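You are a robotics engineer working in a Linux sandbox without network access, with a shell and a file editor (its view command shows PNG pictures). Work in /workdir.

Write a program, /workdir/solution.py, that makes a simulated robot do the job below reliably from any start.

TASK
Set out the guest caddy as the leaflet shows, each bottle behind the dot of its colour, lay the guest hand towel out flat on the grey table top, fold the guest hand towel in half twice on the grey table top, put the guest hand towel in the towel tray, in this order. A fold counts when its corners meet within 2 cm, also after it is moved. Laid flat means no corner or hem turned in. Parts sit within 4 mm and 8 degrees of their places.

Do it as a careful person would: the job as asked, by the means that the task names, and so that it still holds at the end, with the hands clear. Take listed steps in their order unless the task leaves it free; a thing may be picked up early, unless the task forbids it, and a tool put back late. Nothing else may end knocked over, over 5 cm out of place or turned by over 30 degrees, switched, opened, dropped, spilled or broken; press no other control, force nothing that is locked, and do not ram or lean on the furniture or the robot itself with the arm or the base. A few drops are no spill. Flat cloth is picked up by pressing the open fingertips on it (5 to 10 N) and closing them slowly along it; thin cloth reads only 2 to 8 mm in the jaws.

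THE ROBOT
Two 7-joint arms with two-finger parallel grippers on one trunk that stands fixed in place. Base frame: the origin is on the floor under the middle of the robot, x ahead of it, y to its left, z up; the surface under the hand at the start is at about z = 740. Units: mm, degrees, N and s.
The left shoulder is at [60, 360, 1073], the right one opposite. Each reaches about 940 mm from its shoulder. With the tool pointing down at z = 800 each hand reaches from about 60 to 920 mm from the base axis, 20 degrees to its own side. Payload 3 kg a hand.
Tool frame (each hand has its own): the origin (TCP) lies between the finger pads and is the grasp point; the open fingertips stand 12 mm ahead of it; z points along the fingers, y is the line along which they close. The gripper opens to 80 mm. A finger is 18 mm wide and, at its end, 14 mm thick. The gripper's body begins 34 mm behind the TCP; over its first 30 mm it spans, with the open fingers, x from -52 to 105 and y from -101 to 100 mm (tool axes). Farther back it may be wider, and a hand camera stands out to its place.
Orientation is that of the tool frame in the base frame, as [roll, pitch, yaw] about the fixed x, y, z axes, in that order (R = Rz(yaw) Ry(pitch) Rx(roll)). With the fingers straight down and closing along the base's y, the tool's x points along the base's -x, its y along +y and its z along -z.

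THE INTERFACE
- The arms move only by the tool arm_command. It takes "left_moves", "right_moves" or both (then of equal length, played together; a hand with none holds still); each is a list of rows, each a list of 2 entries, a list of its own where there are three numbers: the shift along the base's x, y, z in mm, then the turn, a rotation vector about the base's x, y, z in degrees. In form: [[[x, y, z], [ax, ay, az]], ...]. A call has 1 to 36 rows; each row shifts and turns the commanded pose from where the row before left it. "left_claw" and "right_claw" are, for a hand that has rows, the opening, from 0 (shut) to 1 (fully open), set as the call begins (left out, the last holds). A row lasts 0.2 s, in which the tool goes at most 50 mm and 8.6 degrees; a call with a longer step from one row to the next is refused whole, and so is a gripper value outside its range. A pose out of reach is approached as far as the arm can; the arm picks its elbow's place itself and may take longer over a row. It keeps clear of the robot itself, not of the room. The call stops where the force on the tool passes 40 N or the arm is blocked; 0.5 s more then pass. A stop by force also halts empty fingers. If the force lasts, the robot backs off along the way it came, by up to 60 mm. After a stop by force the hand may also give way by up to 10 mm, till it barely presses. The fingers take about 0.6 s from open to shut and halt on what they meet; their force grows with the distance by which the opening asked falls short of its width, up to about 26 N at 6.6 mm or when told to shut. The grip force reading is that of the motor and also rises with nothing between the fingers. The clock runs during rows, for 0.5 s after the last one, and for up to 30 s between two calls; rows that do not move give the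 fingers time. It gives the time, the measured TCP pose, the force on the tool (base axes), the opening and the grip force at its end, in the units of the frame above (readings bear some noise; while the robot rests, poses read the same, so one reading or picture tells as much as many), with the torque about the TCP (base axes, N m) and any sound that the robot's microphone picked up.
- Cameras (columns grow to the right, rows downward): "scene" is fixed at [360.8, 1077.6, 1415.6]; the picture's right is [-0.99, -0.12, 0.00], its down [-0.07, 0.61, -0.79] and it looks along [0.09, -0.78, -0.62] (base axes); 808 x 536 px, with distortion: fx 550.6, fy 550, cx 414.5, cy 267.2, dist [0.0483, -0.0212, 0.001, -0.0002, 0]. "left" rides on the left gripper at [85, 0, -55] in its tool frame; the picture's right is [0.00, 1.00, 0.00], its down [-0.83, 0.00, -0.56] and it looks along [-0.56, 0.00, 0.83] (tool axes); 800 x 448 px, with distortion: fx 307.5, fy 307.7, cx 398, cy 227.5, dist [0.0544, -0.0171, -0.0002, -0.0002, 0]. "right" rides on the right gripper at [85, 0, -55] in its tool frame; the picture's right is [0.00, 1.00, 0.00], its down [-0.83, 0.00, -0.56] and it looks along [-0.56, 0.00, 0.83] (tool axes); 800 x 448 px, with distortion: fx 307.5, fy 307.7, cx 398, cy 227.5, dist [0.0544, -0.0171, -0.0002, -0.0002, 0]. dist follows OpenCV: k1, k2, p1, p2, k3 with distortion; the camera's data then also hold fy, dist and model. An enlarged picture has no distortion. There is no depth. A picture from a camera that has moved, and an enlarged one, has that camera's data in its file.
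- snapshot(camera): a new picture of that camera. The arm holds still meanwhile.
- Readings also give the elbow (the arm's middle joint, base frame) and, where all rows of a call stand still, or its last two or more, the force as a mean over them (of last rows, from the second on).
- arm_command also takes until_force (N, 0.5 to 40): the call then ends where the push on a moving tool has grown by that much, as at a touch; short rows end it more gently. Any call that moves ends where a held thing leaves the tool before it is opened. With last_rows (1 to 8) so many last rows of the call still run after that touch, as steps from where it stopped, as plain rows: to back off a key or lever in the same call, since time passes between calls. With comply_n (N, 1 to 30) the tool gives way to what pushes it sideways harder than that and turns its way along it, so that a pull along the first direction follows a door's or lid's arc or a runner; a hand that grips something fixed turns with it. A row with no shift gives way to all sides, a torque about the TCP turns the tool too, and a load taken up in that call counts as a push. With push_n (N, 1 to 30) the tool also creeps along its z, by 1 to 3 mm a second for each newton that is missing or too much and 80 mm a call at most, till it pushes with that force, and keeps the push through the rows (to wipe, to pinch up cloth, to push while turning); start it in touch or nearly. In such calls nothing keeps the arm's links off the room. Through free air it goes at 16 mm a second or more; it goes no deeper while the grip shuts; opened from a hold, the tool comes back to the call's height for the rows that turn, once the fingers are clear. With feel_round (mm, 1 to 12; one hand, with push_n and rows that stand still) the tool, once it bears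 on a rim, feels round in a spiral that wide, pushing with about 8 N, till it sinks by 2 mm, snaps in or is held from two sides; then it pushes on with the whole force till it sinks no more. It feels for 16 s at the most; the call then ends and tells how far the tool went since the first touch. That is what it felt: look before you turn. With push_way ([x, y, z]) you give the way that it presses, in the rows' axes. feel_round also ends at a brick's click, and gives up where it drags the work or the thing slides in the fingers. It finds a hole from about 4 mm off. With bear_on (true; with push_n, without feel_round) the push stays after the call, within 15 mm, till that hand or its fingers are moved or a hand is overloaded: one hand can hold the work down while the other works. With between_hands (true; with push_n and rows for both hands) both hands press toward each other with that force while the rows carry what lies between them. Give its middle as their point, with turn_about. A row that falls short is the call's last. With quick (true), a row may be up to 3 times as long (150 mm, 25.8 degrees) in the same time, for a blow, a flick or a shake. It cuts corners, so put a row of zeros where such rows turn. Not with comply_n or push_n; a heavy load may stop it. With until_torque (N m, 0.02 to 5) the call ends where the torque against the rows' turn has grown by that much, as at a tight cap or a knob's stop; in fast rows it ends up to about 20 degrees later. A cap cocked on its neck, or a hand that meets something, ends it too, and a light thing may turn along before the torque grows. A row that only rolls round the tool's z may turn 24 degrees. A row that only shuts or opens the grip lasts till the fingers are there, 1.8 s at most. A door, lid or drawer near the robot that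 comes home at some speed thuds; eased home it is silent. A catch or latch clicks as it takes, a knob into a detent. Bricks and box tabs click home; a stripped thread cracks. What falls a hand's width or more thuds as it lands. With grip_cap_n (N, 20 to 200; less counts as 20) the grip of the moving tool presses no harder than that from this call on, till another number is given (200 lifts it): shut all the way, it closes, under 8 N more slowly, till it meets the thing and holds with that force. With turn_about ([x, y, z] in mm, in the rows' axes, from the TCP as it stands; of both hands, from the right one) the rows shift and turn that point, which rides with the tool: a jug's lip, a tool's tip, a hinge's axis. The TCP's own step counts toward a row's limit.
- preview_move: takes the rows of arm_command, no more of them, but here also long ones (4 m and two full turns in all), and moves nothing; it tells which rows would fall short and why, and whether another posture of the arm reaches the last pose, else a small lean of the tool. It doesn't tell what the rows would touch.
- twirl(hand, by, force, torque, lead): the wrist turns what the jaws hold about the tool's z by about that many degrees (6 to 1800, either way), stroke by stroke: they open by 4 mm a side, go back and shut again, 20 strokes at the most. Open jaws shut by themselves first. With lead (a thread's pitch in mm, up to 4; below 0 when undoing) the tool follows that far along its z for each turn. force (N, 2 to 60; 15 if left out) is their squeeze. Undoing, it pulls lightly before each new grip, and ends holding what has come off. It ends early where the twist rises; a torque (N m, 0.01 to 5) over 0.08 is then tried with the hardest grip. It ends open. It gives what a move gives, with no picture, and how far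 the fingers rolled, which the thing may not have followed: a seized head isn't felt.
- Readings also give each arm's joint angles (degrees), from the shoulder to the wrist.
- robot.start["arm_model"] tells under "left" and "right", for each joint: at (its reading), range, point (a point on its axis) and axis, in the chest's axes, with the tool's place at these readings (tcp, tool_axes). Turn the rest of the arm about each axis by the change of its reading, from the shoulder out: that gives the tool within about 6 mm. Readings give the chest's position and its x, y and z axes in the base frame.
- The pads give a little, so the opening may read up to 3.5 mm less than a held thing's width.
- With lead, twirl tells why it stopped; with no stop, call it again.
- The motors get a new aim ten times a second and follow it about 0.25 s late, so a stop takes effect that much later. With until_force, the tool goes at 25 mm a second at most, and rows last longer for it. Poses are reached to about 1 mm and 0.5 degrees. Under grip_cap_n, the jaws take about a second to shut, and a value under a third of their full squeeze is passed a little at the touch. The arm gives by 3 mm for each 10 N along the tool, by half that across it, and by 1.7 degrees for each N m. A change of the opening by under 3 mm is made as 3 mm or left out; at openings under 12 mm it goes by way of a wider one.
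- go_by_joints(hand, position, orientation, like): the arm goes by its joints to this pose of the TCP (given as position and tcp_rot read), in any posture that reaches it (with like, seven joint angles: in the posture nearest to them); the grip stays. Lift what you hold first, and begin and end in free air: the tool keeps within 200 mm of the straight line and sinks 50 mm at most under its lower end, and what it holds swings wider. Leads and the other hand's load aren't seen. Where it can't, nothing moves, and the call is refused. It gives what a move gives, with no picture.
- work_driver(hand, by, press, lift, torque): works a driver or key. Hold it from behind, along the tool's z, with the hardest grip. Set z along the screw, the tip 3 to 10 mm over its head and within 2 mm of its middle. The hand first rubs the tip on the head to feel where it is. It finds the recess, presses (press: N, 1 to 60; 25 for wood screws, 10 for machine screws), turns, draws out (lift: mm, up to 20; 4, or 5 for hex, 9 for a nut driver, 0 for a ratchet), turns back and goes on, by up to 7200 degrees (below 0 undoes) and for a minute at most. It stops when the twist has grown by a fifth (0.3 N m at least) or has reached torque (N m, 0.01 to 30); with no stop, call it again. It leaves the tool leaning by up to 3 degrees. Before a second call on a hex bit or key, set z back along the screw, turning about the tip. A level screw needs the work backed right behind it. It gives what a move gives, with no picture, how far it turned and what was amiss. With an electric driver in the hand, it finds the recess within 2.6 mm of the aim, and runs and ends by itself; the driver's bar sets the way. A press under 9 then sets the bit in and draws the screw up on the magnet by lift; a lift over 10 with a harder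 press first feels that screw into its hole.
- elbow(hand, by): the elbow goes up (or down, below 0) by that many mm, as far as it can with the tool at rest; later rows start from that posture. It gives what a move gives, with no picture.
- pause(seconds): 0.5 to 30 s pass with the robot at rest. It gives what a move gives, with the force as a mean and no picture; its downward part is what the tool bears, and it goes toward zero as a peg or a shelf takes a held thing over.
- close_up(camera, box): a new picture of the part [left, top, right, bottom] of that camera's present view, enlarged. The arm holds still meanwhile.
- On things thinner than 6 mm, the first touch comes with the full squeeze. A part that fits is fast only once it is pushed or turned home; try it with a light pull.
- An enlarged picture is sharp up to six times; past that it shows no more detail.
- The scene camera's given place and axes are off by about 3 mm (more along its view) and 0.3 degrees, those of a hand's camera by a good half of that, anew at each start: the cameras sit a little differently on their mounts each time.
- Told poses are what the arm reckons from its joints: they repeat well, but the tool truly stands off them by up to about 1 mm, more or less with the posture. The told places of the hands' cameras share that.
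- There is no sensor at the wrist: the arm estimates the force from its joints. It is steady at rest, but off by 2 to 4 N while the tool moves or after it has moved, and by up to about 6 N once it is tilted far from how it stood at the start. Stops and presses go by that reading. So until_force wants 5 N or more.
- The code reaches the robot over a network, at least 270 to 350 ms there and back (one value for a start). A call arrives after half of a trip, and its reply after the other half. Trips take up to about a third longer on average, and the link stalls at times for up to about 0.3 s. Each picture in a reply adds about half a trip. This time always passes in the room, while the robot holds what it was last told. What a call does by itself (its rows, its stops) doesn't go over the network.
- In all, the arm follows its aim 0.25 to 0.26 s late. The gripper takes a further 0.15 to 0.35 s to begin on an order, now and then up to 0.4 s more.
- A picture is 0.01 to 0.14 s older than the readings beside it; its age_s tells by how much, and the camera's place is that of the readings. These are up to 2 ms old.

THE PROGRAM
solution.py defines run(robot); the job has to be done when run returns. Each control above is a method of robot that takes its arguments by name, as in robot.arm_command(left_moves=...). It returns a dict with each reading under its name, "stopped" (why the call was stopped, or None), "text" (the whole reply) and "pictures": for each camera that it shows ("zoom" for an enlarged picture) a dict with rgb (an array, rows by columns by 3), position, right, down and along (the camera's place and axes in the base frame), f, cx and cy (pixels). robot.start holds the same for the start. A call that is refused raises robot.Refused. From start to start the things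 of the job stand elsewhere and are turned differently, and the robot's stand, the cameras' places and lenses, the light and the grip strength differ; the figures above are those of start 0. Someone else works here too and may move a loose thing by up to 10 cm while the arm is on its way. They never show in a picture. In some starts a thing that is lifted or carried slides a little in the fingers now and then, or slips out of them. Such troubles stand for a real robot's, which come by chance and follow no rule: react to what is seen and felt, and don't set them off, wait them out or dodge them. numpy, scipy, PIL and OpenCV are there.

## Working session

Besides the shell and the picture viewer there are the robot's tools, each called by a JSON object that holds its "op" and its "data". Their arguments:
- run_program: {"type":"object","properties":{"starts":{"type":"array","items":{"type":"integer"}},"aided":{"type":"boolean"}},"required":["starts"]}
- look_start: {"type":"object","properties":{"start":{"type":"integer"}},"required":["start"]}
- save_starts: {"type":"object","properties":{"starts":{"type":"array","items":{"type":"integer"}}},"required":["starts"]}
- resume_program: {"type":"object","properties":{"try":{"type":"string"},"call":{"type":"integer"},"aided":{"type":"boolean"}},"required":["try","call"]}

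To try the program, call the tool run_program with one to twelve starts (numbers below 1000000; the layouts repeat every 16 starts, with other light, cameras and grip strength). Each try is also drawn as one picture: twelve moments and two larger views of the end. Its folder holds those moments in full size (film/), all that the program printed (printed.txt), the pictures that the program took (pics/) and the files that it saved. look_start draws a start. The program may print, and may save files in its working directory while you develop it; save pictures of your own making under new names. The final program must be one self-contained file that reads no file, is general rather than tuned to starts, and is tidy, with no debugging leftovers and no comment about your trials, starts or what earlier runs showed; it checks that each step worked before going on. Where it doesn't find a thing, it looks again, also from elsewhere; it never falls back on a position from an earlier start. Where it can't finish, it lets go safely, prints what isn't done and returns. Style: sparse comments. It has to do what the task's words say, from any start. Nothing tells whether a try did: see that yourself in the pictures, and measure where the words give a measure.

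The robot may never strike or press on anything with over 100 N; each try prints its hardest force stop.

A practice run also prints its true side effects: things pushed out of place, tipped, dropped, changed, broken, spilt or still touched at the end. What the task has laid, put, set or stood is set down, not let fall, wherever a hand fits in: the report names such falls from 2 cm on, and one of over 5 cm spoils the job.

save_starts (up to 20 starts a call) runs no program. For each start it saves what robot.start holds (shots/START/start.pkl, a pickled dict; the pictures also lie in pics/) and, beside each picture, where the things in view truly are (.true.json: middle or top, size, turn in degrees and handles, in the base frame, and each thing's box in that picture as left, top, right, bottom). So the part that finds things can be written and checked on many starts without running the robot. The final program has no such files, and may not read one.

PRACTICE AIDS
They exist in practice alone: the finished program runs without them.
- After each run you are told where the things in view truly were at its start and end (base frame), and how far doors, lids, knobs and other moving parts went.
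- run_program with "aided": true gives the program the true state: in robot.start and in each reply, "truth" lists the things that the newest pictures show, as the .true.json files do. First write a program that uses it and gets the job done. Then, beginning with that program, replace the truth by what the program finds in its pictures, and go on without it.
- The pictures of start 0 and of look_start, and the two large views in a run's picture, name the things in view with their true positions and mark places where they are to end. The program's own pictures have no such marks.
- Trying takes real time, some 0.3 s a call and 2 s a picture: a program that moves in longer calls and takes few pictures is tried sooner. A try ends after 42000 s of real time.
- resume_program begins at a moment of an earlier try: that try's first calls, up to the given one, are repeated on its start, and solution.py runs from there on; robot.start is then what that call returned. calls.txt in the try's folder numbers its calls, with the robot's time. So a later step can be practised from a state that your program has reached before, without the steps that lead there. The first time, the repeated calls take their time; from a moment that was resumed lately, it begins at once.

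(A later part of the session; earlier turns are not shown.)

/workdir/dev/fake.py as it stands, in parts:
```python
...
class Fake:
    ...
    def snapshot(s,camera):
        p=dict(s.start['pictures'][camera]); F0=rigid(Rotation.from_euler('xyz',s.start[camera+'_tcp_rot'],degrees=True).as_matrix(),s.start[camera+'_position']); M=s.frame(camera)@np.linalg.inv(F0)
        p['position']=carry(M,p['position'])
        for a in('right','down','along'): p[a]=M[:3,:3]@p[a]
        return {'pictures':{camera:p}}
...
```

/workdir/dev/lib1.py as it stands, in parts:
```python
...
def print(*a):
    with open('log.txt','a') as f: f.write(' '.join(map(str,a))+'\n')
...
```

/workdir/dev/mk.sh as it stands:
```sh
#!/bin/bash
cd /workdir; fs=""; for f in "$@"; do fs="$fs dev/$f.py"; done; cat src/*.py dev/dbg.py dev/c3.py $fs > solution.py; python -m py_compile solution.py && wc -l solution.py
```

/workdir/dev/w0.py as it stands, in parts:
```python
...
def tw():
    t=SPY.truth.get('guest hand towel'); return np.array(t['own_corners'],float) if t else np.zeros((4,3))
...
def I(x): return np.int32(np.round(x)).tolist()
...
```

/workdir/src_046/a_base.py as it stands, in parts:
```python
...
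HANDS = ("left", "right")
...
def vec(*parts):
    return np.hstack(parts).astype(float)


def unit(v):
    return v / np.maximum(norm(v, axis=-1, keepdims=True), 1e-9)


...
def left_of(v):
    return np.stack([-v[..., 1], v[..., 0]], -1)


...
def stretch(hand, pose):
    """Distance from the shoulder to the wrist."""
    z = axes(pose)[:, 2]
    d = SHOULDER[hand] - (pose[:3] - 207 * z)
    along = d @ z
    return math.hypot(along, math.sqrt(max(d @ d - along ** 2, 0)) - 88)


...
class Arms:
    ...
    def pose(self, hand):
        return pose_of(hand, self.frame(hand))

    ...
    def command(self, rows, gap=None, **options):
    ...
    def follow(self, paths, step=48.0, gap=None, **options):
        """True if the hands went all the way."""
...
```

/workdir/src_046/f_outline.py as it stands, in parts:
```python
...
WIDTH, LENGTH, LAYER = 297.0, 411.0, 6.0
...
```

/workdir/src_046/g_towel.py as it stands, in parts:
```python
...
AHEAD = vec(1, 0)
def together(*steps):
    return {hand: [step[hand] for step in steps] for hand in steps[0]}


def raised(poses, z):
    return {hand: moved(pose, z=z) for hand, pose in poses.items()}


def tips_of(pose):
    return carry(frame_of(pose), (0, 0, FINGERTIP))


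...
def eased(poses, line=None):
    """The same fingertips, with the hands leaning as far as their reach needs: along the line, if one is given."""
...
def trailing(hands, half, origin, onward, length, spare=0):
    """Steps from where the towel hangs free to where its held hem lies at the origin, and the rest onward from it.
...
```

```bash
cd /workdir; cat src/f_outline.py; ls -t dev | head -30; cat dev/y2.py; cat dev/z1.py
```

```text
# ---------------------------------------------------------------- the towel's outline

WIDTH, LENGTH, LAYER = 297.0, 411.0, 6.0
Corner = namedtuple("Corner", "at inward angle doubt step")


def line_through(points):
    """The middle, direction and scatter of points along a line."""
    middle = points.mean(0)
    _, spread, axis = np.linalg.svd(points - middle, full_matrices=False)
    return middle, axis[0] * np.sign(axis[0] @ (points[-1] - points[0]) + 1e-9), spread[1] / math.sqrt(len(points))


def crossing(a, u, b, v):
    return a + u * ((b - a) @ left_of(v)) / (u @ left_of(v) + 1e-9)


def hem_between(first, second):
    return [Corner(end, way(heading(second - first) + turn), 90.0, 0.0, 0) for end, turn in ((first, 45), (second, 135))]


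class Outline:
    """The rim of the towel on the table, anticlockwise in steps of 2 mm, where it lies so many layers deep."""

    def __init__(self, view, layers=1):
        self.points, self.seen, self.area, self.corners = np.zeros((0, 2)), np.zeros(0, bool), 0.0, []
        mask = cv2.morphologyEx(np.uint8(view.mask("purple")) & view.open, cv2.MORPH_CLOSE, np.ones((3, 3)))
        bulk = cv2.morphologyEx(mask, cv2.MORPH_OPEN, np.ones((15, 15)))
        _, pieces = cv2.connectedComponents(mask)
        spots = view.onto(np.argwhere(bulk[::4, ::4])[:, ::-1] * 4, TABLE) if bulk[::4, ::4].any() else np.zeros((0, 2))
        near = pieces[::4, ::4][bulk[::4, ::4] > 0][(np.abs(spots - (560, 50)) < (440, 700)).all(1)]
        if len(near) < 40:
            return
        large = cv2.resize(np.float32(pieces == np.bincount(near).argmax()), None, fx=3, fy=3)
        rims = cv2.findContours(np.uint8(large > 0.5), cv2.RETR_EXTERNAL, cv2.CHAIN_APPROX_NONE)[0]
        pixels = (max(rims, key=len)[:, 0] - 1) / 3
        high, low = view.onto(pixels, TABLE + LAYER * layers), view.onto(pixels, TABLE + 1)
        sense = np.sign(cv2.contourArea(np.float32(high), True))
        inward = sense * left_of(np.roll(high, -12, 0) - np.roll(high, 12, 0))
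        points = np.where(((view.eye[:2] - high) * inward).sum(1, keepdims=True) < 0, low, high)[::int(sense)]
        points = np.mean([np.roll(points, k, 0) for k in range(-3, 4)], 0)
        run = np.cumsum(norm(points - np.roll(points, 1, 0), axis=1))
        at = np.arange(0, run[-1], 2.0)
        self.points = np.column_stack([np.interp(at, run, c) for c in points.T])
        seen = cv2.erode(view.open, np.ones((7, 7)))[view.index(pixels)][::int(sense)]
        self.seen = np.interp(at, run, seen) > 0.99
        self.area = cv2.contourArea(np.float32(self.points)) / (WIDTH * LENGTH)
        self.find_corners()

    def find_corners(self):
        """A corner of the towel is square and sharp, between straight hems; a fold seldom is all that."""
        points = self.points
        before, after = unit(points - np.roll(points, 10, 0)), unit(np.roll(points, -10, 0) - points)
        bend = np.degrees(np.arctan2((left_of(before) * after).sum(1), (before * after).sum(1)))
        for i in np.flatnonzero((bend > 45) & (bend >= np.max([np.roll(bend, k) for k in range(-10, 11)], 0))):
            arms = [points.take(i + np.arange(*span), 0, mode="wrap") for span in ((-17, -2), (3, 18))]
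            if self.seen.take(i + np.arange(-9, 10), mode="wrap").all():
                (a, u, first), (b, v, second) = map(line_through, arms)
                angle, tip = 180 - wrap(heading(v) - heading(u), 90), crossing(a, u, b, v)
                blunt = norm(points.take(i + np.arange(-4, 5), 0, mode="wrap") - tip, axis=1).min()
                doubt = abs(angle - 88) / 15 + blunt / 3 + (first + second) / 1.5
                self.corners.append(Corner(tip if blunt < 6 else points[i], unit(v - u), angle, doubt, i))

    def plain_spot(self, step):
        middle, along, _ = line_through(self.points.take(step + np.arange(-12, 13), 0, mode="wrap"))
        return Corner(middle, left_of(along), 180.0, 3.5, step % len(self.points))

    def hems(self):
        """(doubt, first end, second end) for stretches of the rim that may be a short hem, likeliest first."""
        pairs, found = list(itertools.permutations(self.corners, 2)), []
        for corner in self.corners:
            pairs += [(corner, self.plain_spot(corner.step + 140)), (self.plain_spot(corner.step - 140), corner)]
        for a, b in pairs:
            chord, rim = norm(a.at - b.at), 2 * ((b.step - a.step) % len(self.points))
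            if 190 < chord < 420:
                misfit = min(abs(rim - WIDTH), abs(rim - LENGTH) + 30) / 20 + (rim - chord) / 40
                found.append((a.doubt + b.doubt + misfit, a, b))
        return sorted(found, key=lambda hem: hem[0])

    @property
    def middle(self):
        return (self.points.min(0) + self.points.max(0)) / 2

    def inside(self, xy):
        return cv2.pointPolygonTest(np.float32(self.points), tuple(xy), True)

    def square_corner(self, xy, yaw, within):
        """Where the outermost layers near xy end, for a corner that points toward yaw; None if it isn't in view."""
        near = np.flatnonzero(norm(self.points - xy, axis=1) < within)
        if not len(near):
            return None
        tip = near[np.argmax(self.points[near] @ way(yaw))]
        steps = tip + np.arange(-14, 15)
        rim, normals = self.points.take(steps, 0, mode="wrap"), way(yaw + vec(-45, 45))
        corner = (rim @ normals.T).max(0) @ normals
        good = self.seen.take(steps[7:-7], mode="wrap").all() and norm(corner - self.points[tip]) < 19
        return corner if good else None

    def quad(self, ahead=0.0):
        """Looking that way, the corners at the far right, far left, near left and near right; None if it has no four."""
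        yaws = wrap(cv2.minAreaRect(np.float32(self.points))[2], ahead, 90) + vec(-45, 45, 135, 225)
        corners = [self.square_corner(self.middle, yaw, LENGTH) for yaw in yaws]
        return None if any(corner is None for corner in corners) else np.array(corners)

    def end_corners(self, ahead):
        """The right and the left end of a short hem that lies that way, if one does."""
        for _ in range(2):
            ends = [self.square_corner(self.middle, ahead + side, LENGTH) for side in (-45, 45)]
            if any(end is None for end in ends):
                return None
            ahead = heading(ends[1] - ends[0]) - 90
        return ends if abs(norm(ends[1] - ends[0]) - WIDTH) < 35 else None

    def is_rectangle(self, depth, width, slack, ahead=0.0):
        quad = self.quad(ahead)
        if quad is None:
            return False
        lengths = norm(quad - np.roll(quad, 1, 0), axis=1)
        filled = self.area * WIDTH * LENGTH / cv2.contourArea(np.float32(quad))
        return np.abs(lengths - [depth, width] * 2).max() < slack and abs(filled - 1) < 0.07


def top_corner(view, near, normals, layers):
    """The corner of the uppermost layer: going outward along either normal, it ends at the first dark line."""
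    steps, ends = np.arange(-70.0, 36.0), vec(-25, -25)
    for k in (0, 1, 0, 1):
        beside = ends[1 - k] - np.arange(7, 24, 2)
        spots = near + steps[:, None, None] * normals[k] + beside[:, None] * normals[1 - k]
        pixels = np.float32(view.pixels(at_height(spots, TABLE + LAYER * layers)))
        profile = np.log(cv2.remap(np.float32(view.image[..., 0]), pixels, None, cv2.INTER_LINEAR).clip(0.02))
        dark = np.flatnonzero(np.median(profile[:-4] - profile[4:], 1) > 0.14)
        if not len(dark):
            return None
        ends[k] = steps[dark[0] + 3]
    return near + ends @ normals
replay.py
fake.py
z1.py
a.png
reg44.py
w8.py
reg43.py
sites2.py
st2.py
y2.py
y1t.py
w0.py
flat1.py
y1.py
w8t.py
x5.py
x5t.py
x4.py
x4t.py
x3.py
x2t.py
x0.py
x2.py
r0.py
x1.py
w9.py
g11.py
g10.py
g9.py
g8.py
LIMIT=560
@guarded
def run(robot):
    if 'truth' not in robot.start and 'R' not in globals(): return _run(robot._r)
    trace_towel()
    b=Bench(robot); b.get_bearings(); loose(b); T=Towel(b)
    try:
        while SPY.t<LIMIT: r=T.put_away(); log(SPY.n,SPY.t,'DONE',r); T.shunned=[]
    except GiveUp as e: log('GIVEUP',e)
    b.clear_hands()
LIMIT=430
_tr=trailing
def trailing_old(hands, half, origin, onward, length, spare=0):
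    path = np.array([(length + 44, length + 14)] * 5 + [(length + 4, length - 16), (0.815 * length, 0.85 * length),
                                                         (0.45 * length, 0.44 * length), (60, 48), (SINGLE.in_jaws, 10)])
    if spare: path = np.maximum(path - (100, 0), (75, 45))
    return [abreast(hands, half, origin + far * onward, z, onward) for far, z in path]
_rel=Towel.release
def release(T,hands,gap=50,shift=(0,0)):
    if gap==32:
        T.eyes.look('right'); twlog('before release')
    return _rel(T,hands,gap,shift)
Towel.release=release
@guarded
def run(robot):
    global trailing
    if 'truth' not in robot.start and 'R' not in globals(): return _run(robot._r)
    trace_towel()
    b=Bench(robot); b.get_bearings(); loose(b); T=Towel(b); T.choose_site()
    try:
        while SPY.t<LIMIT:
            o=T.look(); new=rnd.random()<0.62; trailing=_tr if new else trailing_old; log('PATH','new' if new else 'old')
            if o.area>0.977: T.relays=0
            T.spread(o)
    except GiveUp as e: log('GIVEUP',e)
    b.clear_hands()
```

```bash
cd /workdir; grep -n "release(" dev/*.py src_0*/g_towel.py | grep -vE "release\((poses|HANDS|hands|poses or HANDS)(, (pinch.gap|80|70|TOP_CORNER.gap \+ 6))?\)|def release" | cut -c1-200 | sort -u -t: -k3 | head -40; sed -n '255,270p' runs/047_start307/calls.txt | tr '\n' ';'; echo; sed -n '242,257p' runs/047_start306/calls.txt| tr '\n' ';'; echo; sed -n '255,270p' runs/047_start316/calls.txt| tr '\n' ';'
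```

```text
dev/w6.py:37:            A.command({hand:[[(-d/4*vec(Y,0)).tolist(),[0,0,0]]]*2+[STILL]*2},P.gap-d); T.release([hand],P.gap); return m
src_020/g_towel.py:346:            self.release([hand])
dev/w2.py:37:        T.carry({h:moved(p,12*inw,35)},{h:moved(p,0*inw,5)}); T.release([h],60); o=T.look(4); C=tw()[:,:2]
dev/w6.py:38:        return T.release([hand])
src_030/g_towel.py:386:        return self.release(HANDS, 32, -36 * AHEAD)
src_022/g_towel.py:308:        return self.release(hands[:1] or HANDS)
src_040/g_towel.py:534:        self.release(HANDS, 26 + 6 * pinch.layers, WIPE * onward)
src_023/g_towel.py:463:        self.release(HANDS, pinch.gap + 6)
src_042/g_towel.py:547:        self.release(HANDS, pinch.gap + 6, 0.7 * roll * onward)
src_027/g_towel.py:469:        self.release(HANDS, pinch.gap + 6, self.wipe * vec((pinch.gap / 2 + pinch.in_jaws) * onward, -2))
src_020/g_towel.py:323:        self.release(HANDS, wipe=self.wipe * onward)
src_020/g_towel.py:358:        self.release([hand], 56)
src_020/g_towel.py:228:        self.release(held or HANDS)
src_042/g_towel.py:731:        self.release(poses, 40, 45 * room * back)
src_027/g_towel.py:529:        self.release(poses, 66)
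src_028/g_towel.py:544:        self.release(poses, 80, self.away * outward * np.sign(outward @ (pose[:2] - middle)))
src_020/g_towel.py:281:        self.release(poses, wipe=self.wipe * vec(-1, 0))
src_042/g_towel.py:569:        self.release(shifts, pinch.gap + 6)
dev/x4.py:30:    T.release(HANDS,54,24*onward)
dev/x0.py:43:    T.release(HANDS,P['open'],-P['wipe']*side)
dev/x0.py:72:    T.release(HANDS,pinch.gap+6); T.where,T.hem_end,T.peels,T.packet=midway(targets)+75*onward,0.0,0,True
dev/r1.py:15:    T.release([h],60); T.where=middle; o=T.look(4); print('after',rel(tw(),o),(o.middle-middle)@F[:2,:2],sides(o)); shot(vec(middle,760))
dev/x0.py:30:    if min(map(A.gap,HANDS))<P.get('least',1.2): return T.release(poses,P['gap'])
dev/w6.py:41:    q=A.pose(hand); A.move(hand,moved(q,z=8),moved(q,at(*d),8),moved(q,at(*d),4),step=4); T.release([hand],P.gap+6); return I(d)
255 460.0 s arm_command;256 461.5 s arm_command;257 466.6 s arm_command;258 466.8 s snapshot;259 467.3 s snapshot;260 470.7 s arm_command;261 471.0 s snapshot;262 471.4 s snapshot;263 471.9 s preview_move;264 473.7 s arm_command;265 476.3 s arm_command;266 478.3 s arm_command;267 479.9 s arm_command;268 480.1 s snapshot;269 480.6 s snapshot;270 486.4 s arm_command;
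242 447.9 s arm_command;243 449.3 s arm_command;244 453.8 s arm_command;245 454.2 s snapshot;246 454.8 s snapshot;247 457.6 s arm_command;248 458.0 s snapshot;249 458.5 s snapshot;250 459.0 s preview_move;251 460.9 s arm_command;252 463.3 s arm_command;253 465.3 s arm_command;254 466.8 s arm_command;255 467.3 s snapshot;256 467.9 s snapshot;257 472.8 s arm_command;
255 467.0 s arm_command;256 469.2 s arm_command;257 473.6 s arm_command;258 473.9 s snapshot;259 474.4 s snapshot;260 477.1 s arm_command;261 477.4 s snapshot;262 477.9 s snapshot;263 478.5 s preview_move;264 480.3 s arm_command;265 482.9 s arm_command;266 485.0 s arm_command;267 486.5 s arm_command;268 486.8 s snapshot;269 487.3 s snapshot;270 492.8 s arm_command;
```

```bash
cd /workdir; cat dev/dbg.py | head -90; cat dev/r0.py
```

```text
import time
np.set_printoptions(suppress=True,precision=1,linewidth=200)
def log(*a):
    with open('log.txt','a') as f: f.write(' '.join(map(str,a))+'\n')
class Spy:
    def __init__(s,r): s._r=r; s.start=r.start; s.Refused=r.Refused; s.truth={}; s.n=0; s.t=0; s.note(r.start)
    def note(s,r):
        for t in r.get('truth') or []:
            if 'centre' in t or t['name']=='grey table top': s.truth[t['name']]=t
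        s.seen=[t['name'] for t in r.get('truth') or []]
    def __getattr__(s,n):
        f=getattr(s._r,n)
        def g(**k):
            try: r=f(**k)
            except s.Refused as e:
                log('  REFUSED',n,e); raise
            s.n+=1; s.t=r.get('t',s.t)
            if 'pictures' in r and r['pictures']:
                s.note(r)
                if r.get('truth'):
                    import json; json.dump(r['truth'],open(f'truth_{s.n:03d}.json','w'))
            if n=='preview_move':
                if 'every row is' not in r['text']: log('  PREVIEW',s.n,r['text'][:260])
            elif r.get('stopped'): log('  STOP',s.n,s.t,r['stopped'][:160])
            for a in r:
                if 'out of reach' in a: log('  SHORT',s.n,s.t,a,r[a])
            return r
        return g

def guarded(f):
    def run(robot):
        global SPY
        SPY=Spy(robot)
        try: f(SPY)
        except Exception:
            import traceback; log('CRASH',traceback.format_exc()[-900:])
    return run
def boot(robot):
    st=dict(robot.pause(seconds=.5)); p=robot.snapshot(camera='left')['pictures']['left']; st['pictures']={'left':p,'right':p}
    robot.start=st; b=Bench(robot); b.eyes.shift={h:np.zeros(3) for h in HANDS}
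    t=SPY.truth.get('towel tray',dict(centre=(576,376),yaw=-85)); b.tray=upright(t['centre'],740,t['yaw']+90); b.edge=SPY.truth['grey table top']['top'][0]-350
    b.caddy=upright((b.edge+304,SPY.truth['grey table top']['top'][1]-360)); b.spot_tray=lambda v:0
    T=Towel(b); T.where=vec(SPY.truth['guest hand towel']['centre'][:2]); T.near=T.where-(100,0); return b,T
SHEET=[]
def shot(spot,size=330):
    v=View(SPY.snapshot(camera='scene')['pictures']['scene']) if not hasattr(shot,'v') else shot.v; shot.v=v
    r=size/2*550/norm(v.eye-spot); c=v.pixels(vec(spot)).clip((r*1.3+1,r+1),(807-r*1.3,535-r)); im=SPY.close_up(camera='scene',box=I([c[0]-r*1.3,c[1]-r,c[0]+r*1.3,c[1]+r]))['pictures']['zoom']['rgb']
    SHEET.append(cv2.resize(im[...,::-1],(455,350),interpolation=cv2.INTER_AREA)); save()
def hshot(h='left'):
    im=SPY.snapshot(camera=h)['pictures'][h]['rgb']; SHEET.append(cv2.resize(im[:,110:690,::-1],(455,350),interpolation=cv2.INTER_AREA)); save()
def save():
    S=SHEET+[SHEET[0]*0]*(-len(SHEET)%4); cv2.imwrite('sheet.png',np.vstack([np.hstack(S[i:i+4]) for i in range(0,len(S),4)]))
def rel(C,o):
    q=o.quad(); C=C[ORDER]
    if q is None: return None
    i=norm(q-C[:,:2].mean(0),axis=1).argmin(); a,b=sorted((q[i]-q[i-1],q[i]-q[(i+1)%4]),key=norm)[::-1]
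    return [I([(c-C[0])[:2]@unit(a),(c-C[0])[:2]@unit(b),c[2]-740]) for c in C],spreadof(C[:,:2])
def side_names(o):
    q=o.quad(); i=norm(q-tw()[:,:2].mean(0),axis=1).argmin(); names={}
    for k in range(4):
        a,b=q[k],q[(k+1)%4]; names[('long' if norm(a-b)>norm(q[k-1]-a) else 'short')+('hem' if i in(k,(k+1)%4) else 'fold')]=a,b,norm(q[k-1]-a)
    return names,q[i]
def gentle(T,poses,pinch):
    A=T.arms; inward={h:inward_of(p) for h,p in poses.items()}
    A.follow(together(eased(raised(poses,65)),*[raised(poses,42)]*2),gap=pinch.gap)
    A.follow(together(raised(poses,10)),8,until_force=12)
    A.follow(together(*[raised(poses,-pinch.press)]*2),2,grip_cap_n=20)
    for h in poses: print('heights',heights(A,h,inward[h]),A.now[h+'_contact_force'])
    T.squeeze(inward,pinch._replace(press=0)); print('gap',[A.gap(h) for h in poses])
def grip_at(T,a,c,spot,P):
    along=unit(c-a); rated=[]
    for sense,pitch in itertools.product((1,-1),range(-30,31,6)):
        pose=pinching('left',spot,sense*along,left_of(along),P,pitch)
        rated.append((strain('left',pose)+.5*abs(pitch)+crowding(pose,P.gap,T.bench.blocks())+.05*abs(pose[3]-azimuth('left',pose)+45),{'left':pose}))
    return min(rated,key=cost_of)[1]
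def log(*a): print(*a)
```

```bash
cd /workdir; cat > dev/v1.py <<'E'
def log(*a): print(*a)
@guarded
def run(robot):
    A=Arms(robot); on=vec(0,0)
    for h in HANDS: on=on+A.pose(h)[4:]
    ps={h:A.pose(h) for h in HANDS}; on=left_of(unit((ps['right']-ps['left'])[:2])); on*=np.sign(on[0])
    row=lambda d,z=0:[[*map(float,d*on),float(z)],[0,0,0]]
    print('lean',[I(p[4:]@on) for p in ps.values()],'z',[I(tips_of(p)[2]-740) for p in ps.values()])
    for gap,rows in VARIANTS[V]:
        A.command(dict.fromkeys(HANDS,[row(*r) for r in rows]),gap)
    ps={h:A.pose(h) for h in HANDS}
    A.follow(together(raised(ps,25),eased(raised(ps,100))),20)
    robot.snapshot(camera='scene'); C=tw(); C=C[np.argsort(-C[:,1])]
    for P in (C[:2],C[2:]):
        P=P[np.argsort(P[:,2])]; print(I(P[1]-P[0]),end=' ')
Z=[(0,)]
VARIANTS={0:[(47,Z*3+[(5.1,)]*3)],
 1:[(32,Z*3+[(10,)]*3)],
 2:[(22,Z*2+[(9,)]*4)],
 3:[(47,Z*3+[(13,)]*3)],
 4:[(22,Z*1+[(4.5,)]*2),(47,[(6,)]*4)],
}
V=1
E
dev/mk.sh w0 v1
```

```text
2562 solution.py
```

{"op": "resume_program", "data": {"try": "047_start306", "call": 251, "aided": true}}

```text
start 306: the program ran to its end; ended at 466 s after 3 calls; force stops 0; side effects: none; picture: runs/048_start306/film.png
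truly, at the start (base frame, mm): guest shampoo bottle middle [456.0, -272.0, 786.0], turned -75.0 degrees; guest conditioner bottle middle [504.0, -356.0, 786.0], turned -73.0 degrees; guest lotion bottle middle [627.0, -190.0, 786.0], turned 150.0 degrees; guest beaker middle [405.0, -535.0, 783.0], turned -145.0 degrees; guest soap dish middle [499.0, -126.0, 748.0], turned 168.0 degrees; guest soap middle [523.0, -475.0, 751.0], turned 98.0 degrees; guest toothbrush middle [399.0, -397.0, 761.0], turned 2.0 degrees; guest hand towel middle [534.0, -11.0, 763.0], its own corners [[572.0, -74.0, 743.0], [634.0, 3.0, 743.0], [595.0, 107.0, 743.0], [361.0, 25.0, 748.0]], 31% lying open; grey table top top [688.0, 0.0, 740.0], turned -90.0 degrees; towel tray top [577.0, 376.0, 746.0], turned -85.0 degrees; toothbrush rest middle [400.0, -373.0, 749.0], turned -88.0 degrees; guest caddy middle [642.0, -360.0, 757.0], turned -90.0 degrees; towel tray middle [577.0, 376.0, 757.0], turned -85.0 degrees
truly, at the end (base frame, mm): guest shampoo bottle middle [678.0, -261.0, 794.0], turned -75.0 degrees; guest conditioner bottle middle [678.0, -305.0, 794.0], turned -73.0 degrees; guest lotion bottle middle [678.0, -349.0, 794.0], turned 150.0 degrees; guest beaker middle [672.0, -406.0, 791.0], turned -146.0 degrees; guest soap dish middle [606.0, -295.0, 756.0], turned 90.0 degrees; guest soap middle [604.0, -295.0, 764.0], turned 90.0 degrees; guest toothbrush middle [679.0, -459.0, 832.0], turned -86.0 degrees; guest hand towel middle [455.0, -4.0, 746.0], its own corners [[547.0, -161.0, 743.0], [555.0, 135.0, 743.0], [554.0, 145.0, 752.0], [551.0, -145.0, 761.0]], 52% lying open; grey table top top [688.0, 0.0, 740.0], turned -90.0 degrees; towel tray top [577.0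, 376.0, 746.0], turned -85.0 degrees; towel tray middle [577.0, 376.0, 757.0], turned -85.0 degrees; guest caddy middle [641.0, -360.0, 757.0], turned -90.0 degrees; toothbrush rest middle [400.0, -373.0, 749.0], turned -88.0 degrees; caddy leaflet middle [857.0, -412.0, 873.0], turned -87.0 degrees
lean [-22, -22] z [24, 24]
[-1, 10, 9] [4, 16, 18]
```

```bash
cd /workdir; sed -i 's/^V=.*/V=0/' dev/v1.py; dev/mk.sh w0 v1
```

```text
2562 solution.py
```

{"op": "resume_program", "data": {"try": "047_start306", "call": 251, "aided": true}}

```text
start 306: the program ran to its end; ended at 466 s after 3 calls; force stops 0; side effects: none; picture: runs/049_start306/film.png
truly, at the start (base frame, mm): guest shampoo bottle middle [456.0, -272.0, 786.0], turned -75.0 degrees; guest conditioner bottle middle [504.0, -356.0, 786.0], turned -73.0 degrees; guest lotion bottle middle [627.0, -190.0, 786.0], turned 150.0 degrees; guest beaker middle [405.0, -535.0, 783.0], turned -145.0 degrees; guest soap dish middle [499.0, -126.0, 748.0], turned 168.0 degrees; guest soap middle [523.0, -475.0, 751.0], turned 98.0 degrees; guest toothbrush middle [399.0, -397.0, 761.0], turned 2.0 degrees; guest hand towel middle [534.0, -11.0, 763.0], its own corners [[572.0, -74.0, 743.0], [634.0, 3.0, 743.0], [595.0, 107.0, 743.0], [361.0, 25.0, 748.0]], 31% lying open; grey table top top [688.0, 0.0, 740.0], turned -90.0 degrees; towel tray top [577.0, 376.0, 746.0], turned -85.0 degrees; toothbrush rest middle [400.0, -373.0, 749.0], turned -88.0 degrees; guest caddy middle [642.0, -360.0, 757.0], turned -90.0 degrees; towel tray middle [577.0, 376.0, 757.0], turned -85.0 degrees
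truly, at the end (base frame, mm): guest shampoo bottle middle [678.0, -261.0, 794.0], turned -75.0 degrees; guest conditioner bottle middle [678.0, -305.0, 794.0], turned -73.0 degrees; guest lotion bottle middle [678.0, -349.0, 794.0], turned 150.0 degrees; guest beaker middle [672.0, -406.0, 791.0], turned -146.0 degrees; guest soap dish middle [606.0, -295.0, 756.0], turned 90.0 degrees; guest soap middle [604.0, -295.0, 764.0], turned 90.0 degrees; guest toothbrush middle [679.0, -459.0, 832.0], turned -86.0 degrees; guest hand towel middle [451.0, -4.0, 746.0], its own corners [[547.0, -161.0, 743.0], [555.0, 135.0, 743.0], [500.0, 147.0, 758.0], [500.0, -147.0, 757.0]], 52% lying open; grey table top top [688.0, 0.0, 740.0], turned -90.0 degrees; towel tray middle [577.0, 376.0, 757.0], turned -85.0 degrees; guest caddy middle [641.0, -360.0, 757.0], turned -90.0 degrees; toothbrush rest middle [400.0, -373.0, 749.0], turned -88.0 degrees; caddy leaflet middle [857.0, -412.0, 873.0], turned -87.0 degrees
lean [-22, -22] z [24, 24]
[-55, 12, 15] [-47, 14, 14]
```

```bash
cd /workdir; sed -i 's/^V=.*/V=3/' dev/v1.py; dev/mk.sh w0 v1; grep -n "WIPE" src_040/*.py src_040b/*.py src_041/*.py; sed -n '/def turn_over/,/def gauge/p' src_040/g_towel.py | tail -28
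```

```text
2562 solution.py
src_040/g_towel.py:151:SET_ASIDE, MEET, WIPE = 11.0, 20.0, 45.0
src_040/g_towel.py:534:        self.release(HANDS, 26 + 6 * pinch.layers, WIPE * onward)
src_040b/g_towel.py:151:SET_ASIDE, MEET, WIPE = 11.0, 20.0, 45.0
src_040b/g_towel.py:534:        self.release(HANDS, 26 + 6 * pinch.layers, WIPE * onward)
        targets = stroke.targets
        onward = across(targets, midway(targets) - midway(stroke.starts))
        flap, low = length / 2 - pinch.in_jaws, TABLE + 6 + 12 * pinch.taken

        def over(back, z):
            corners, along = aim(targets, span), facing(targets)
            poses = {hand: on_hem(hand, corners[hand] + pinch.from_side * along[hand] - back * onward, along[hand],
                                  onward, z, stroke.pitches[hand]) for hand in HANDS}
            return eased(poses, onward) if z > low + 30 else poses

        def arc(along, up):
            return over(length / 2 - along * flap, low + up * flap)

        peel = [{hand: moved(pose, 15 * onward, 40) for hand, pose in self.held(HANDS).items()}]
        peel += [over(back, TABLE + z) for back, z in ((271, 195), (211, 234), (178, 175))] if pinch.layers == 1 else [
            arc(-0.55, 0.65), arc(-0.05, 0.92)]
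        for steps, within in ((peel, 70), (None, 25)):
            if not self.carry(*(steps or (arc(0.4, 0.8), arc(0.64, 0.5), arc(0.82, 0.25)))):
                return self.put_down()
            targets = self.sight(targets, onward, pinch.layers, within) or targets
            onward = across(targets, onward)
        if not self.carry(arc(0.95, 0.06), arc(1, 0), arc(1, 0), step=15):
            return self.put_down()
        self.release(HANDS, 26 + 6 * pinch.layers, WIPE * onward)
        self.where, self.hem_end, self.peels, self.packet = midway(targets) - length / 4 * onward, 0.0, 0, pinch.layers > 1
        return stroke._replace(targets=targets)

    def gauge(self, hand, target, normals, layers):
```

{"op": "resume_program", "data": {"try": "047_start306", "call": 251, "aided": true}}

```text
start 306: the program ran to its end; ended at 466 s after 3 calls; force stops 0; side effects: none; picture: runs/050_start306/film.png
truly, at the start (base frame, mm): guest shampoo bottle middle [456.0, -272.0, 786.0], turned -75.0 degrees; guest conditioner bottle middle [504.0, -356.0, 786.0], turned -73.0 degrees; guest lotion bottle middle [627.0, -190.0, 786.0], turned 150.0 degrees; guest beaker middle [405.0, -535.0, 783.0], turned -145.0 degrees; guest soap dish middle [499.0, -126.0, 748.0], turned 168.0 degrees; guest soap middle [523.0, -475.0, 751.0], turned 98.0 degrees; guest toothbrush middle [399.0, -397.0, 761.0], turned 2.0 degrees; guest hand towel middle [534.0, -11.0, 763.0], its own corners [[572.0, -74.0, 743.0], [634.0, 3.0, 743.0], [595.0, 107.0, 743.0], [361.0, 25.0, 748.0]], 31% lying open; grey table top top [688.0, 0.0, 740.0], turned -90.0 degrees; towel tray top [577.0, 376.0, 746.0], turned -85.0 degrees; toothbrush rest middle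 [400.0, -373.0, 749.0], turned -88.0 degrees; guest caddy middle [642.0, -360.0, 757.0], turned -90.0 degrees; towel tray middle [577.0, 376.0, 757.0], turned -85.0 degrees
truly, at the end (base frame, mm): guest shampoo bottle middle [678.0, -261.0, 794.0], turned -75.0 degrees; guest conditioner bottle middle [678.0, -305.0, 794.0], turned -73.0 degrees; guest lotion bottle middle [678.0, -349.0, 794.0], turned 150.0 degrees; guest beaker middle [672.0, -406.0, 791.0], turned -146.0 degrees; guest soap dish middle [606.0, -295.0, 756.0], turned 90.0 degrees; guest soap middle [604.0, -295.0, 764.0], turned 90.0 degrees; guest toothbrush middle [679.0, -459.0, 832.0], turned -86.0 degrees; guest hand towel middle [451.0, -4.0, 746.0], its own corners [[547.0, -161.0, 743.0], [555.0, 135.0, 743.0], [500.0, 146.0, 758.0], [500.0, -147.0, 757.0]], 52% lying open; grey table top top [688.0, 0.0, 740.0], turned -90.0 degrees; towel tray top [577.0, 376.0, 746.0], turned -85.0 degrees; towel tray middle [577.0, 376.0, 757.0], turned -85.0 degrees; guest caddy middle [641.0, -360.0, 757.0], turned -90.0 degrees; toothbrush rest middle [400.0, -373.0, 749.0], turned -88.0 degrees; caddy leaflet middle [857.0, -412.0, 873.0], turned -87.0 degrees
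lean [-22, -22] z [24, 24]
[-55, 11, 15] [-47, 14, 14]
```

```bash
cd /workdir; sed -i 's/^ 4:/ 5:[(32,Z*3+[(5,)]*3)],6:[(22,Z*3+[(6,)]*3)],7:[(26,Z*2+[(7,)]*4)],\n 4:/; s/^V=.*/V=2/' dev/v1.py; dev/mk.sh w0 v1
```

```text
2563 solution.py
```

{"op": "resume_program", "data": {"try": "047_start306", "call": 251, "aided": true}}

```text
start 306: the program ran to its end; ended at 470 s after 3 calls; force stops 0; side effects: none; picture: runs/051_start306/film.png
truly, at the start (base frame, mm): guest shampoo bottle middle [456.0, -272.0, 786.0], turned -75.0 degrees; guest conditioner bottle middle [504.0, -356.0, 786.0], turned -73.0 degrees; guest lotion bottle middle [627.0, -190.0, 786.0], turned 150.0 degrees; guest beaker middle [405.0, -535.0, 783.0], turned -145.0 degrees; guest soap dish middle [499.0, -126.0, 748.0], turned 168.0 degrees; guest soap middle [523.0, -475.0, 751.0], turned 98.0 degrees; guest toothbrush middle [399.0, -397.0, 761.0], turned 2.0 degrees; guest hand towel middle [534.0, -11.0, 763.0], its own corners [[572.0, -74.0, 743.0], [634.0, 3.0, 743.0], [595.0, 107.0, 743.0], [361.0, 25.0, 748.0]], 31% lying open; grey table top top [688.0, 0.0, 740.0], turned -90.0 degrees; towel tray top [577.0, 376.0, 746.0], turned -85.0 degrees; toothbrush rest middle [400.0, -373.0, 749.0], turned -88.0 degrees; guest caddy middle [642.0, -360.0, 757.0], turned -90.0 degrees; towel tray middle [577.0, 376.0, 757.0], turned -85.0 degrees
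truly, at the end (base frame, mm): guest shampoo bottle middle [678.0, -261.0, 794.0], turned -75.0 degrees; guest conditioner bottle middle [678.0, -305.0, 794.0], turned -73.0 degrees; guest lotion bottle middle [678.0, -349.0, 794.0], turned 150.0 degrees; guest beaker middle [672.0, -406.0, 791.0], turned -146.0 degrees; guest soap dish middle [606.0, -295.0, 756.0], turned 90.0 degrees; guest soap middle [604.0, -295.0, 764.0], turned 90.0 degrees; guest toothbrush middle [679.0, -459.0, 832.0], turned -86.0 degrees; guest hand towel middle [455.0, -4.0, 746.0], its own corners [[547.0, -161.0, 743.0], [555.0, 135.0, 743.0], [554.0, 145.0, 752.0], [551.0, -146.0, 761.0]], 52% lying open; grey table top top [688.0, 0.0, 740.0], turned -90.0 degrees; towel tray top [577.0, 376.0, 746.0], turned -85.0 degrees; towel tray middle [577.0, 376.0, 757.0], turned -85.0 degrees; guest caddy middle [641.0, -360.0, 757.0], turned -90.0 degrees; toothbrush rest middle [400.0, -373.0, 749.0], turned -88.0 degrees; caddy leaflet middle [857.0, -412.0, 873.0], turned -87.0 degrees
lean [-22, -22] z [24, 24]
[-1, 10, 9] [4, 15, 18]
```

```bash
cd /workdir; sed -i 's/^V=.*/V=5/' dev/v1.py; dev/mk.sh w0 v1
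```

```text
2563 solution.py
```

{"op": "resume_program", "data": {"try": "047_start306", "call": 251, "aided": true}}

```text
start 306: the program ran to its end; ended at 466 s after 3 calls; force stops 0; side effects: none; picture: runs/052_start306/film.png
truly, at the start (base frame, mm): guest shampoo bottle middle [456.0, -272.0, 786.0], turned -75.0 degrees; guest conditioner bottle middle [504.0, -356.0, 786.0], turned -73.0 degrees; guest lotion bottle middle [627.0, -190.0, 786.0], turned 150.0 degrees; guest beaker middle [405.0, -535.0, 783.0], turned -145.0 degrees; guest soap dish middle [499.0, -126.0, 748.0], turned 168.0 degrees; guest soap middle [523.0, -475.0, 751.0], turned 98.0 degrees; guest toothbrush middle [399.0, -397.0, 761.0], turned 2.0 degrees; guest hand towel middle [534.0, -11.0, 763.0], its own corners [[572.0, -74.0, 743.0], [634.0, 3.0, 743.0], [595.0, 107.0, 743.0], [361.0, 25.0, 748.0]], 31% lying open; grey table top top [688.0, 0.0, 740.0], turned -90.0 degrees; towel tray top [577.0, 376.0, 746.0], turned -85.0 degrees; toothbrush rest middle [400.0, -373.0, 749.0], turned -88.0 degrees; guest caddy middle [642.0, -360.0, 757.0], turned -90.0 degrees; towel tray middle [577.0, 376.0, 757.0], turned -85.0 degrees
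truly, at the end (base frame, mm): guest shampoo bottle middle [678.0, -261.0, 794.0], turned -75.0 degrees; guest conditioner bottle middle [678.0, -305.0, 794.0], turned -73.0 degrees; guest lotion bottle middle [678.0, -349.0, 794.0], turned 150.0 degrees; guest beaker middle [672.0, -406.0, 791.0], turned -146.0 degrees; guest soap dish middle [606.0, -295.0, 756.0], turned 90.0 degrees; guest soap middle [604.0, -295.0, 764.0], turned 90.0 degrees; guest toothbrush middle [679.0, -459.0, 832.0], turned -86.0 degrees; guest hand towel middle [455.0, -4.0, 746.0], its own corners [[547.0, -161.0, 743.0], [555.0, 135.0, 743.0], [555.0, 145.0, 751.0], [551.0, -146.0, 761.0]], 52% lying open; grey table top top [688.0, 0.0, 740.0], turned -90.0 degrees; towel tray top [577.0, 376.0, 746.0], turned -85.0 degrees; towel tray middle [577.0, 376.0, 757.0], turned -85.0 degrees; guest caddy middle [641.0, -360.0, 757.0], turned -90.0 degrees; toothbrush rest middle [400.0, -373.0, 749.0], turned -88.0 degrees; caddy leaflet middle [857.0, -412.0, 873.0], turned -87.0 degrees
lean [-22, -22] z [24, 24]
[0, 10, 8] [4, 15, 18]
```

```bash
cd /workdir; sed -i 's/^V=.*/V=6/' dev/v1.py; dev/mk.sh w0 v1
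```

```text
2563 solution.py
```

{"op": "resume_program", "data": {"try": "047_start306", "call": 251, "aided": true}}

```text
start 306: the program ran to its end; ended at 470 s after 3 calls; force stops 0; side effects: none; picture: runs/053_start306/film.png
truly, at the start (base frame, mm): guest shampoo bottle middle [456.0, -272.0, 786.0], turned -75.0 degrees; guest conditioner bottle middle [504.0, -356.0, 786.0], turned -73.0 degrees; guest lotion bottle middle [627.0, -190.0, 786.0], turned 150.0 degrees; guest beaker middle [405.0, -535.0, 783.0], turned -145.0 degrees; guest soap dish middle [499.0, -126.0, 748.0], turned 168.0 degrees; guest soap middle [523.0, -475.0, 751.0], turned 98.0 degrees; guest toothbrush middle [399.0, -397.0, 761.0], turned 2.0 degrees; guest hand towel middle [534.0, -11.0, 763.0], its own corners [[572.0, -74.0, 743.0], [634.0, 3.0, 743.0], [595.0, 107.0, 743.0], [361.0, 25.0, 748.0]], 31% lying open; grey table top top [688.0, 0.0, 740.0], turned -90.0 degrees; towel tray top [577.0, 376.0, 746.0], turned -85.0 degrees; toothbrush rest middle [400.0, -373.0, 749.0], turned -88.0 degrees; guest caddy middle [642.0, -360.0, 757.0], turned -90.0 degrees; towel tray middle [577.0, 376.0, 757.0], turned -85.0 degrees
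truly, at the end (base frame, mm): guest shampoo bottle middle [678.0, -261.0, 794.0], turned -75.0 degrees; guest conditioner bottle middle [678.0, -305.0, 794.0], turned -73.0 degrees; guest lotion bottle middle [678.0, -349.0, 794.0], turned 150.0 degrees; guest beaker middle [672.0, -406.0, 791.0], turned -146.0 degrees; guest soap dish middle [606.0, -295.0, 756.0], turned 90.0 degrees; guest soap middle [604.0, -295.0, 764.0], turned 90.0 degrees; guest toothbrush middle [679.0, -459.0, 832.0], turned -86.0 degrees; guest hand towel middle [455.0, -4.0, 746.0], its own corners [[547.0, -161.0, 743.0], [555.0, 135.0, 743.0], [555.0, 145.0, 751.0], [552.0, -146.0, 759.0]], 52% lying open; grey table top top [688.0, 0.0, 740.0], turned -90.0 degrees; towel tray top [577.0, 376.0, 746.0], turned -85.0 degrees; towel tray middle [577.0, 376.0, 757.0], turned -85.0 degrees; guest caddy middle [641.0, -360.0, 757.0], turned -90.0 degrees; toothbrush rest middle [400.0, -373.0, 749.0], turned -88.0 degrees; caddy leaflet middle [857.0, -412.0, 873.0], turned -87.0 degrees
lean [-22, -22] z [24, 24]
[0, 10, 8] [5, 15, 16]
```

```bash
cd /workdir; cat src/*.py > /tmp/sol.py; cd /tmp; python - <<'E'
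from sol import *
for x in (398,422,437,446):
    for half in (116,130):
        s=trailing(HANDS,half,vec(x,-228.7),AHEAD,LENGTH)
        print(x,half,[[round(stretch(h,p)) for h,p in st.items()]+[np.round(st['left'][4:]).tolist()] for st in (s[0],s[6],s[7])])
E
grep -E "SHORT" /workdir/runs/047_start309/log.txt | head -2 | cut -c1-300; cat /workdir/dev/sites2.py | head -40
```

```text
398 116 [[692, 643, [58.0, -35.0]], [637, 630, [40.0, -27.0]], [627, 448, [0.0, 0.0]]]
398 130 [[685, 643, [59.0, -34.0]], [638, 630, [37.0, -24.0]], [617, 448, [0.0, 0.0]]]
422 116 [[713, 640, [59.0, -34.0]], [640, 637, [50.0, -33.0]], [629, 472, [3.0, -3.0]]]
422 130 [[706, 640, [59.0, -33.0]], [642, 637, [44.0, -28.0]], [636, 472, [0.0, 0.0]]]
437 116 [[726, 633, [59.0, -34.0]], [652, 635, [51.0, -32.0]], [640, 487, [3.0, -3.0]]]
437 130 [[719, 643, [60.0, -33.0]], [642, 635, [55.0, -33.0]], [635, 487, [4.0, 0.0]]]
446 116 [[734, 641, [59.0, -33.0]], [660, 629, [51.0, -32.0]], [632, 496, [6.0, -5.0]]]
446 130 [[727, 641, [60.0, -33.0]], [652, 628, [51.0, -31.0]], [639, 496, [3.0, -2.0]]]
  SHORT 452 975.5 left hand out of reach, approached as far as the arm can row 12 (row 12: the arm is stretched; short by 9.0 mm and 0.0 degrees)
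  SHORT 454 977.8 left hand out of reach, approached as far as the arm can row 1 (row 1: the arm is stretched; short by 9.0 mm and 1.0 degrees)
import sys
exec(open('/workdir/dev/sites.py').read())
rng=np.random.default_rng(0)
for n in map(int,sys.argv[1:]):
    R,b=bench(n); T=Towel(b); T.choose_site(); bl=b.blocks()
    rim=lattice((0,LENGTH),(-WIDTH/2,WIDTH/2),step=8); clear=min(x.beside(rim+T.near).min() for x in bl)
    def jig(q,dx,dy,a,grow=0):
        m=q.mean(0); return m+((q-m)*(1,1+grow/297))@turn(z=a)[:2,:2].T+(dx,dy)
    f1=sum(T.first_strokes(jig(level_quad(T.near,411),rng.normal(-5,16),rng.normal(0,10),rng.normal(0,2.5)),T.far,bl)[0].cost==math.inf for _ in range(14))
    f2=sum(T.second_strokes(jig(level_quad(T.far-(207,0),207),rng.normal(-4,10),rng.normal(0,8),rng.normal(0,2),8),T.sideways,bl)[0].cost==math.inf for _ in range(14))
    s2=T.second_strokes(level_quad(T.far-(207,0),207),T.sideways,bl)[0]
    top=trailing(HANDS,110,T.near+(10,0),AHEAD,LENGTH)[0]
    print(n,'edge',b.edge,T.near,T.far,T.sideways,'clear',round(clear),'inf1',f1,'inf2',f2,'cost2',round(s2.cost),'stretch',[round(stretch(h,p)) for h,p in top.items()],'tray gap',round(min(bl[-2].beside(level_quad(T.far-(207,0),207)[1:3].mean(0)+lattice((-100,100),(10,10))))),flush=True)
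```

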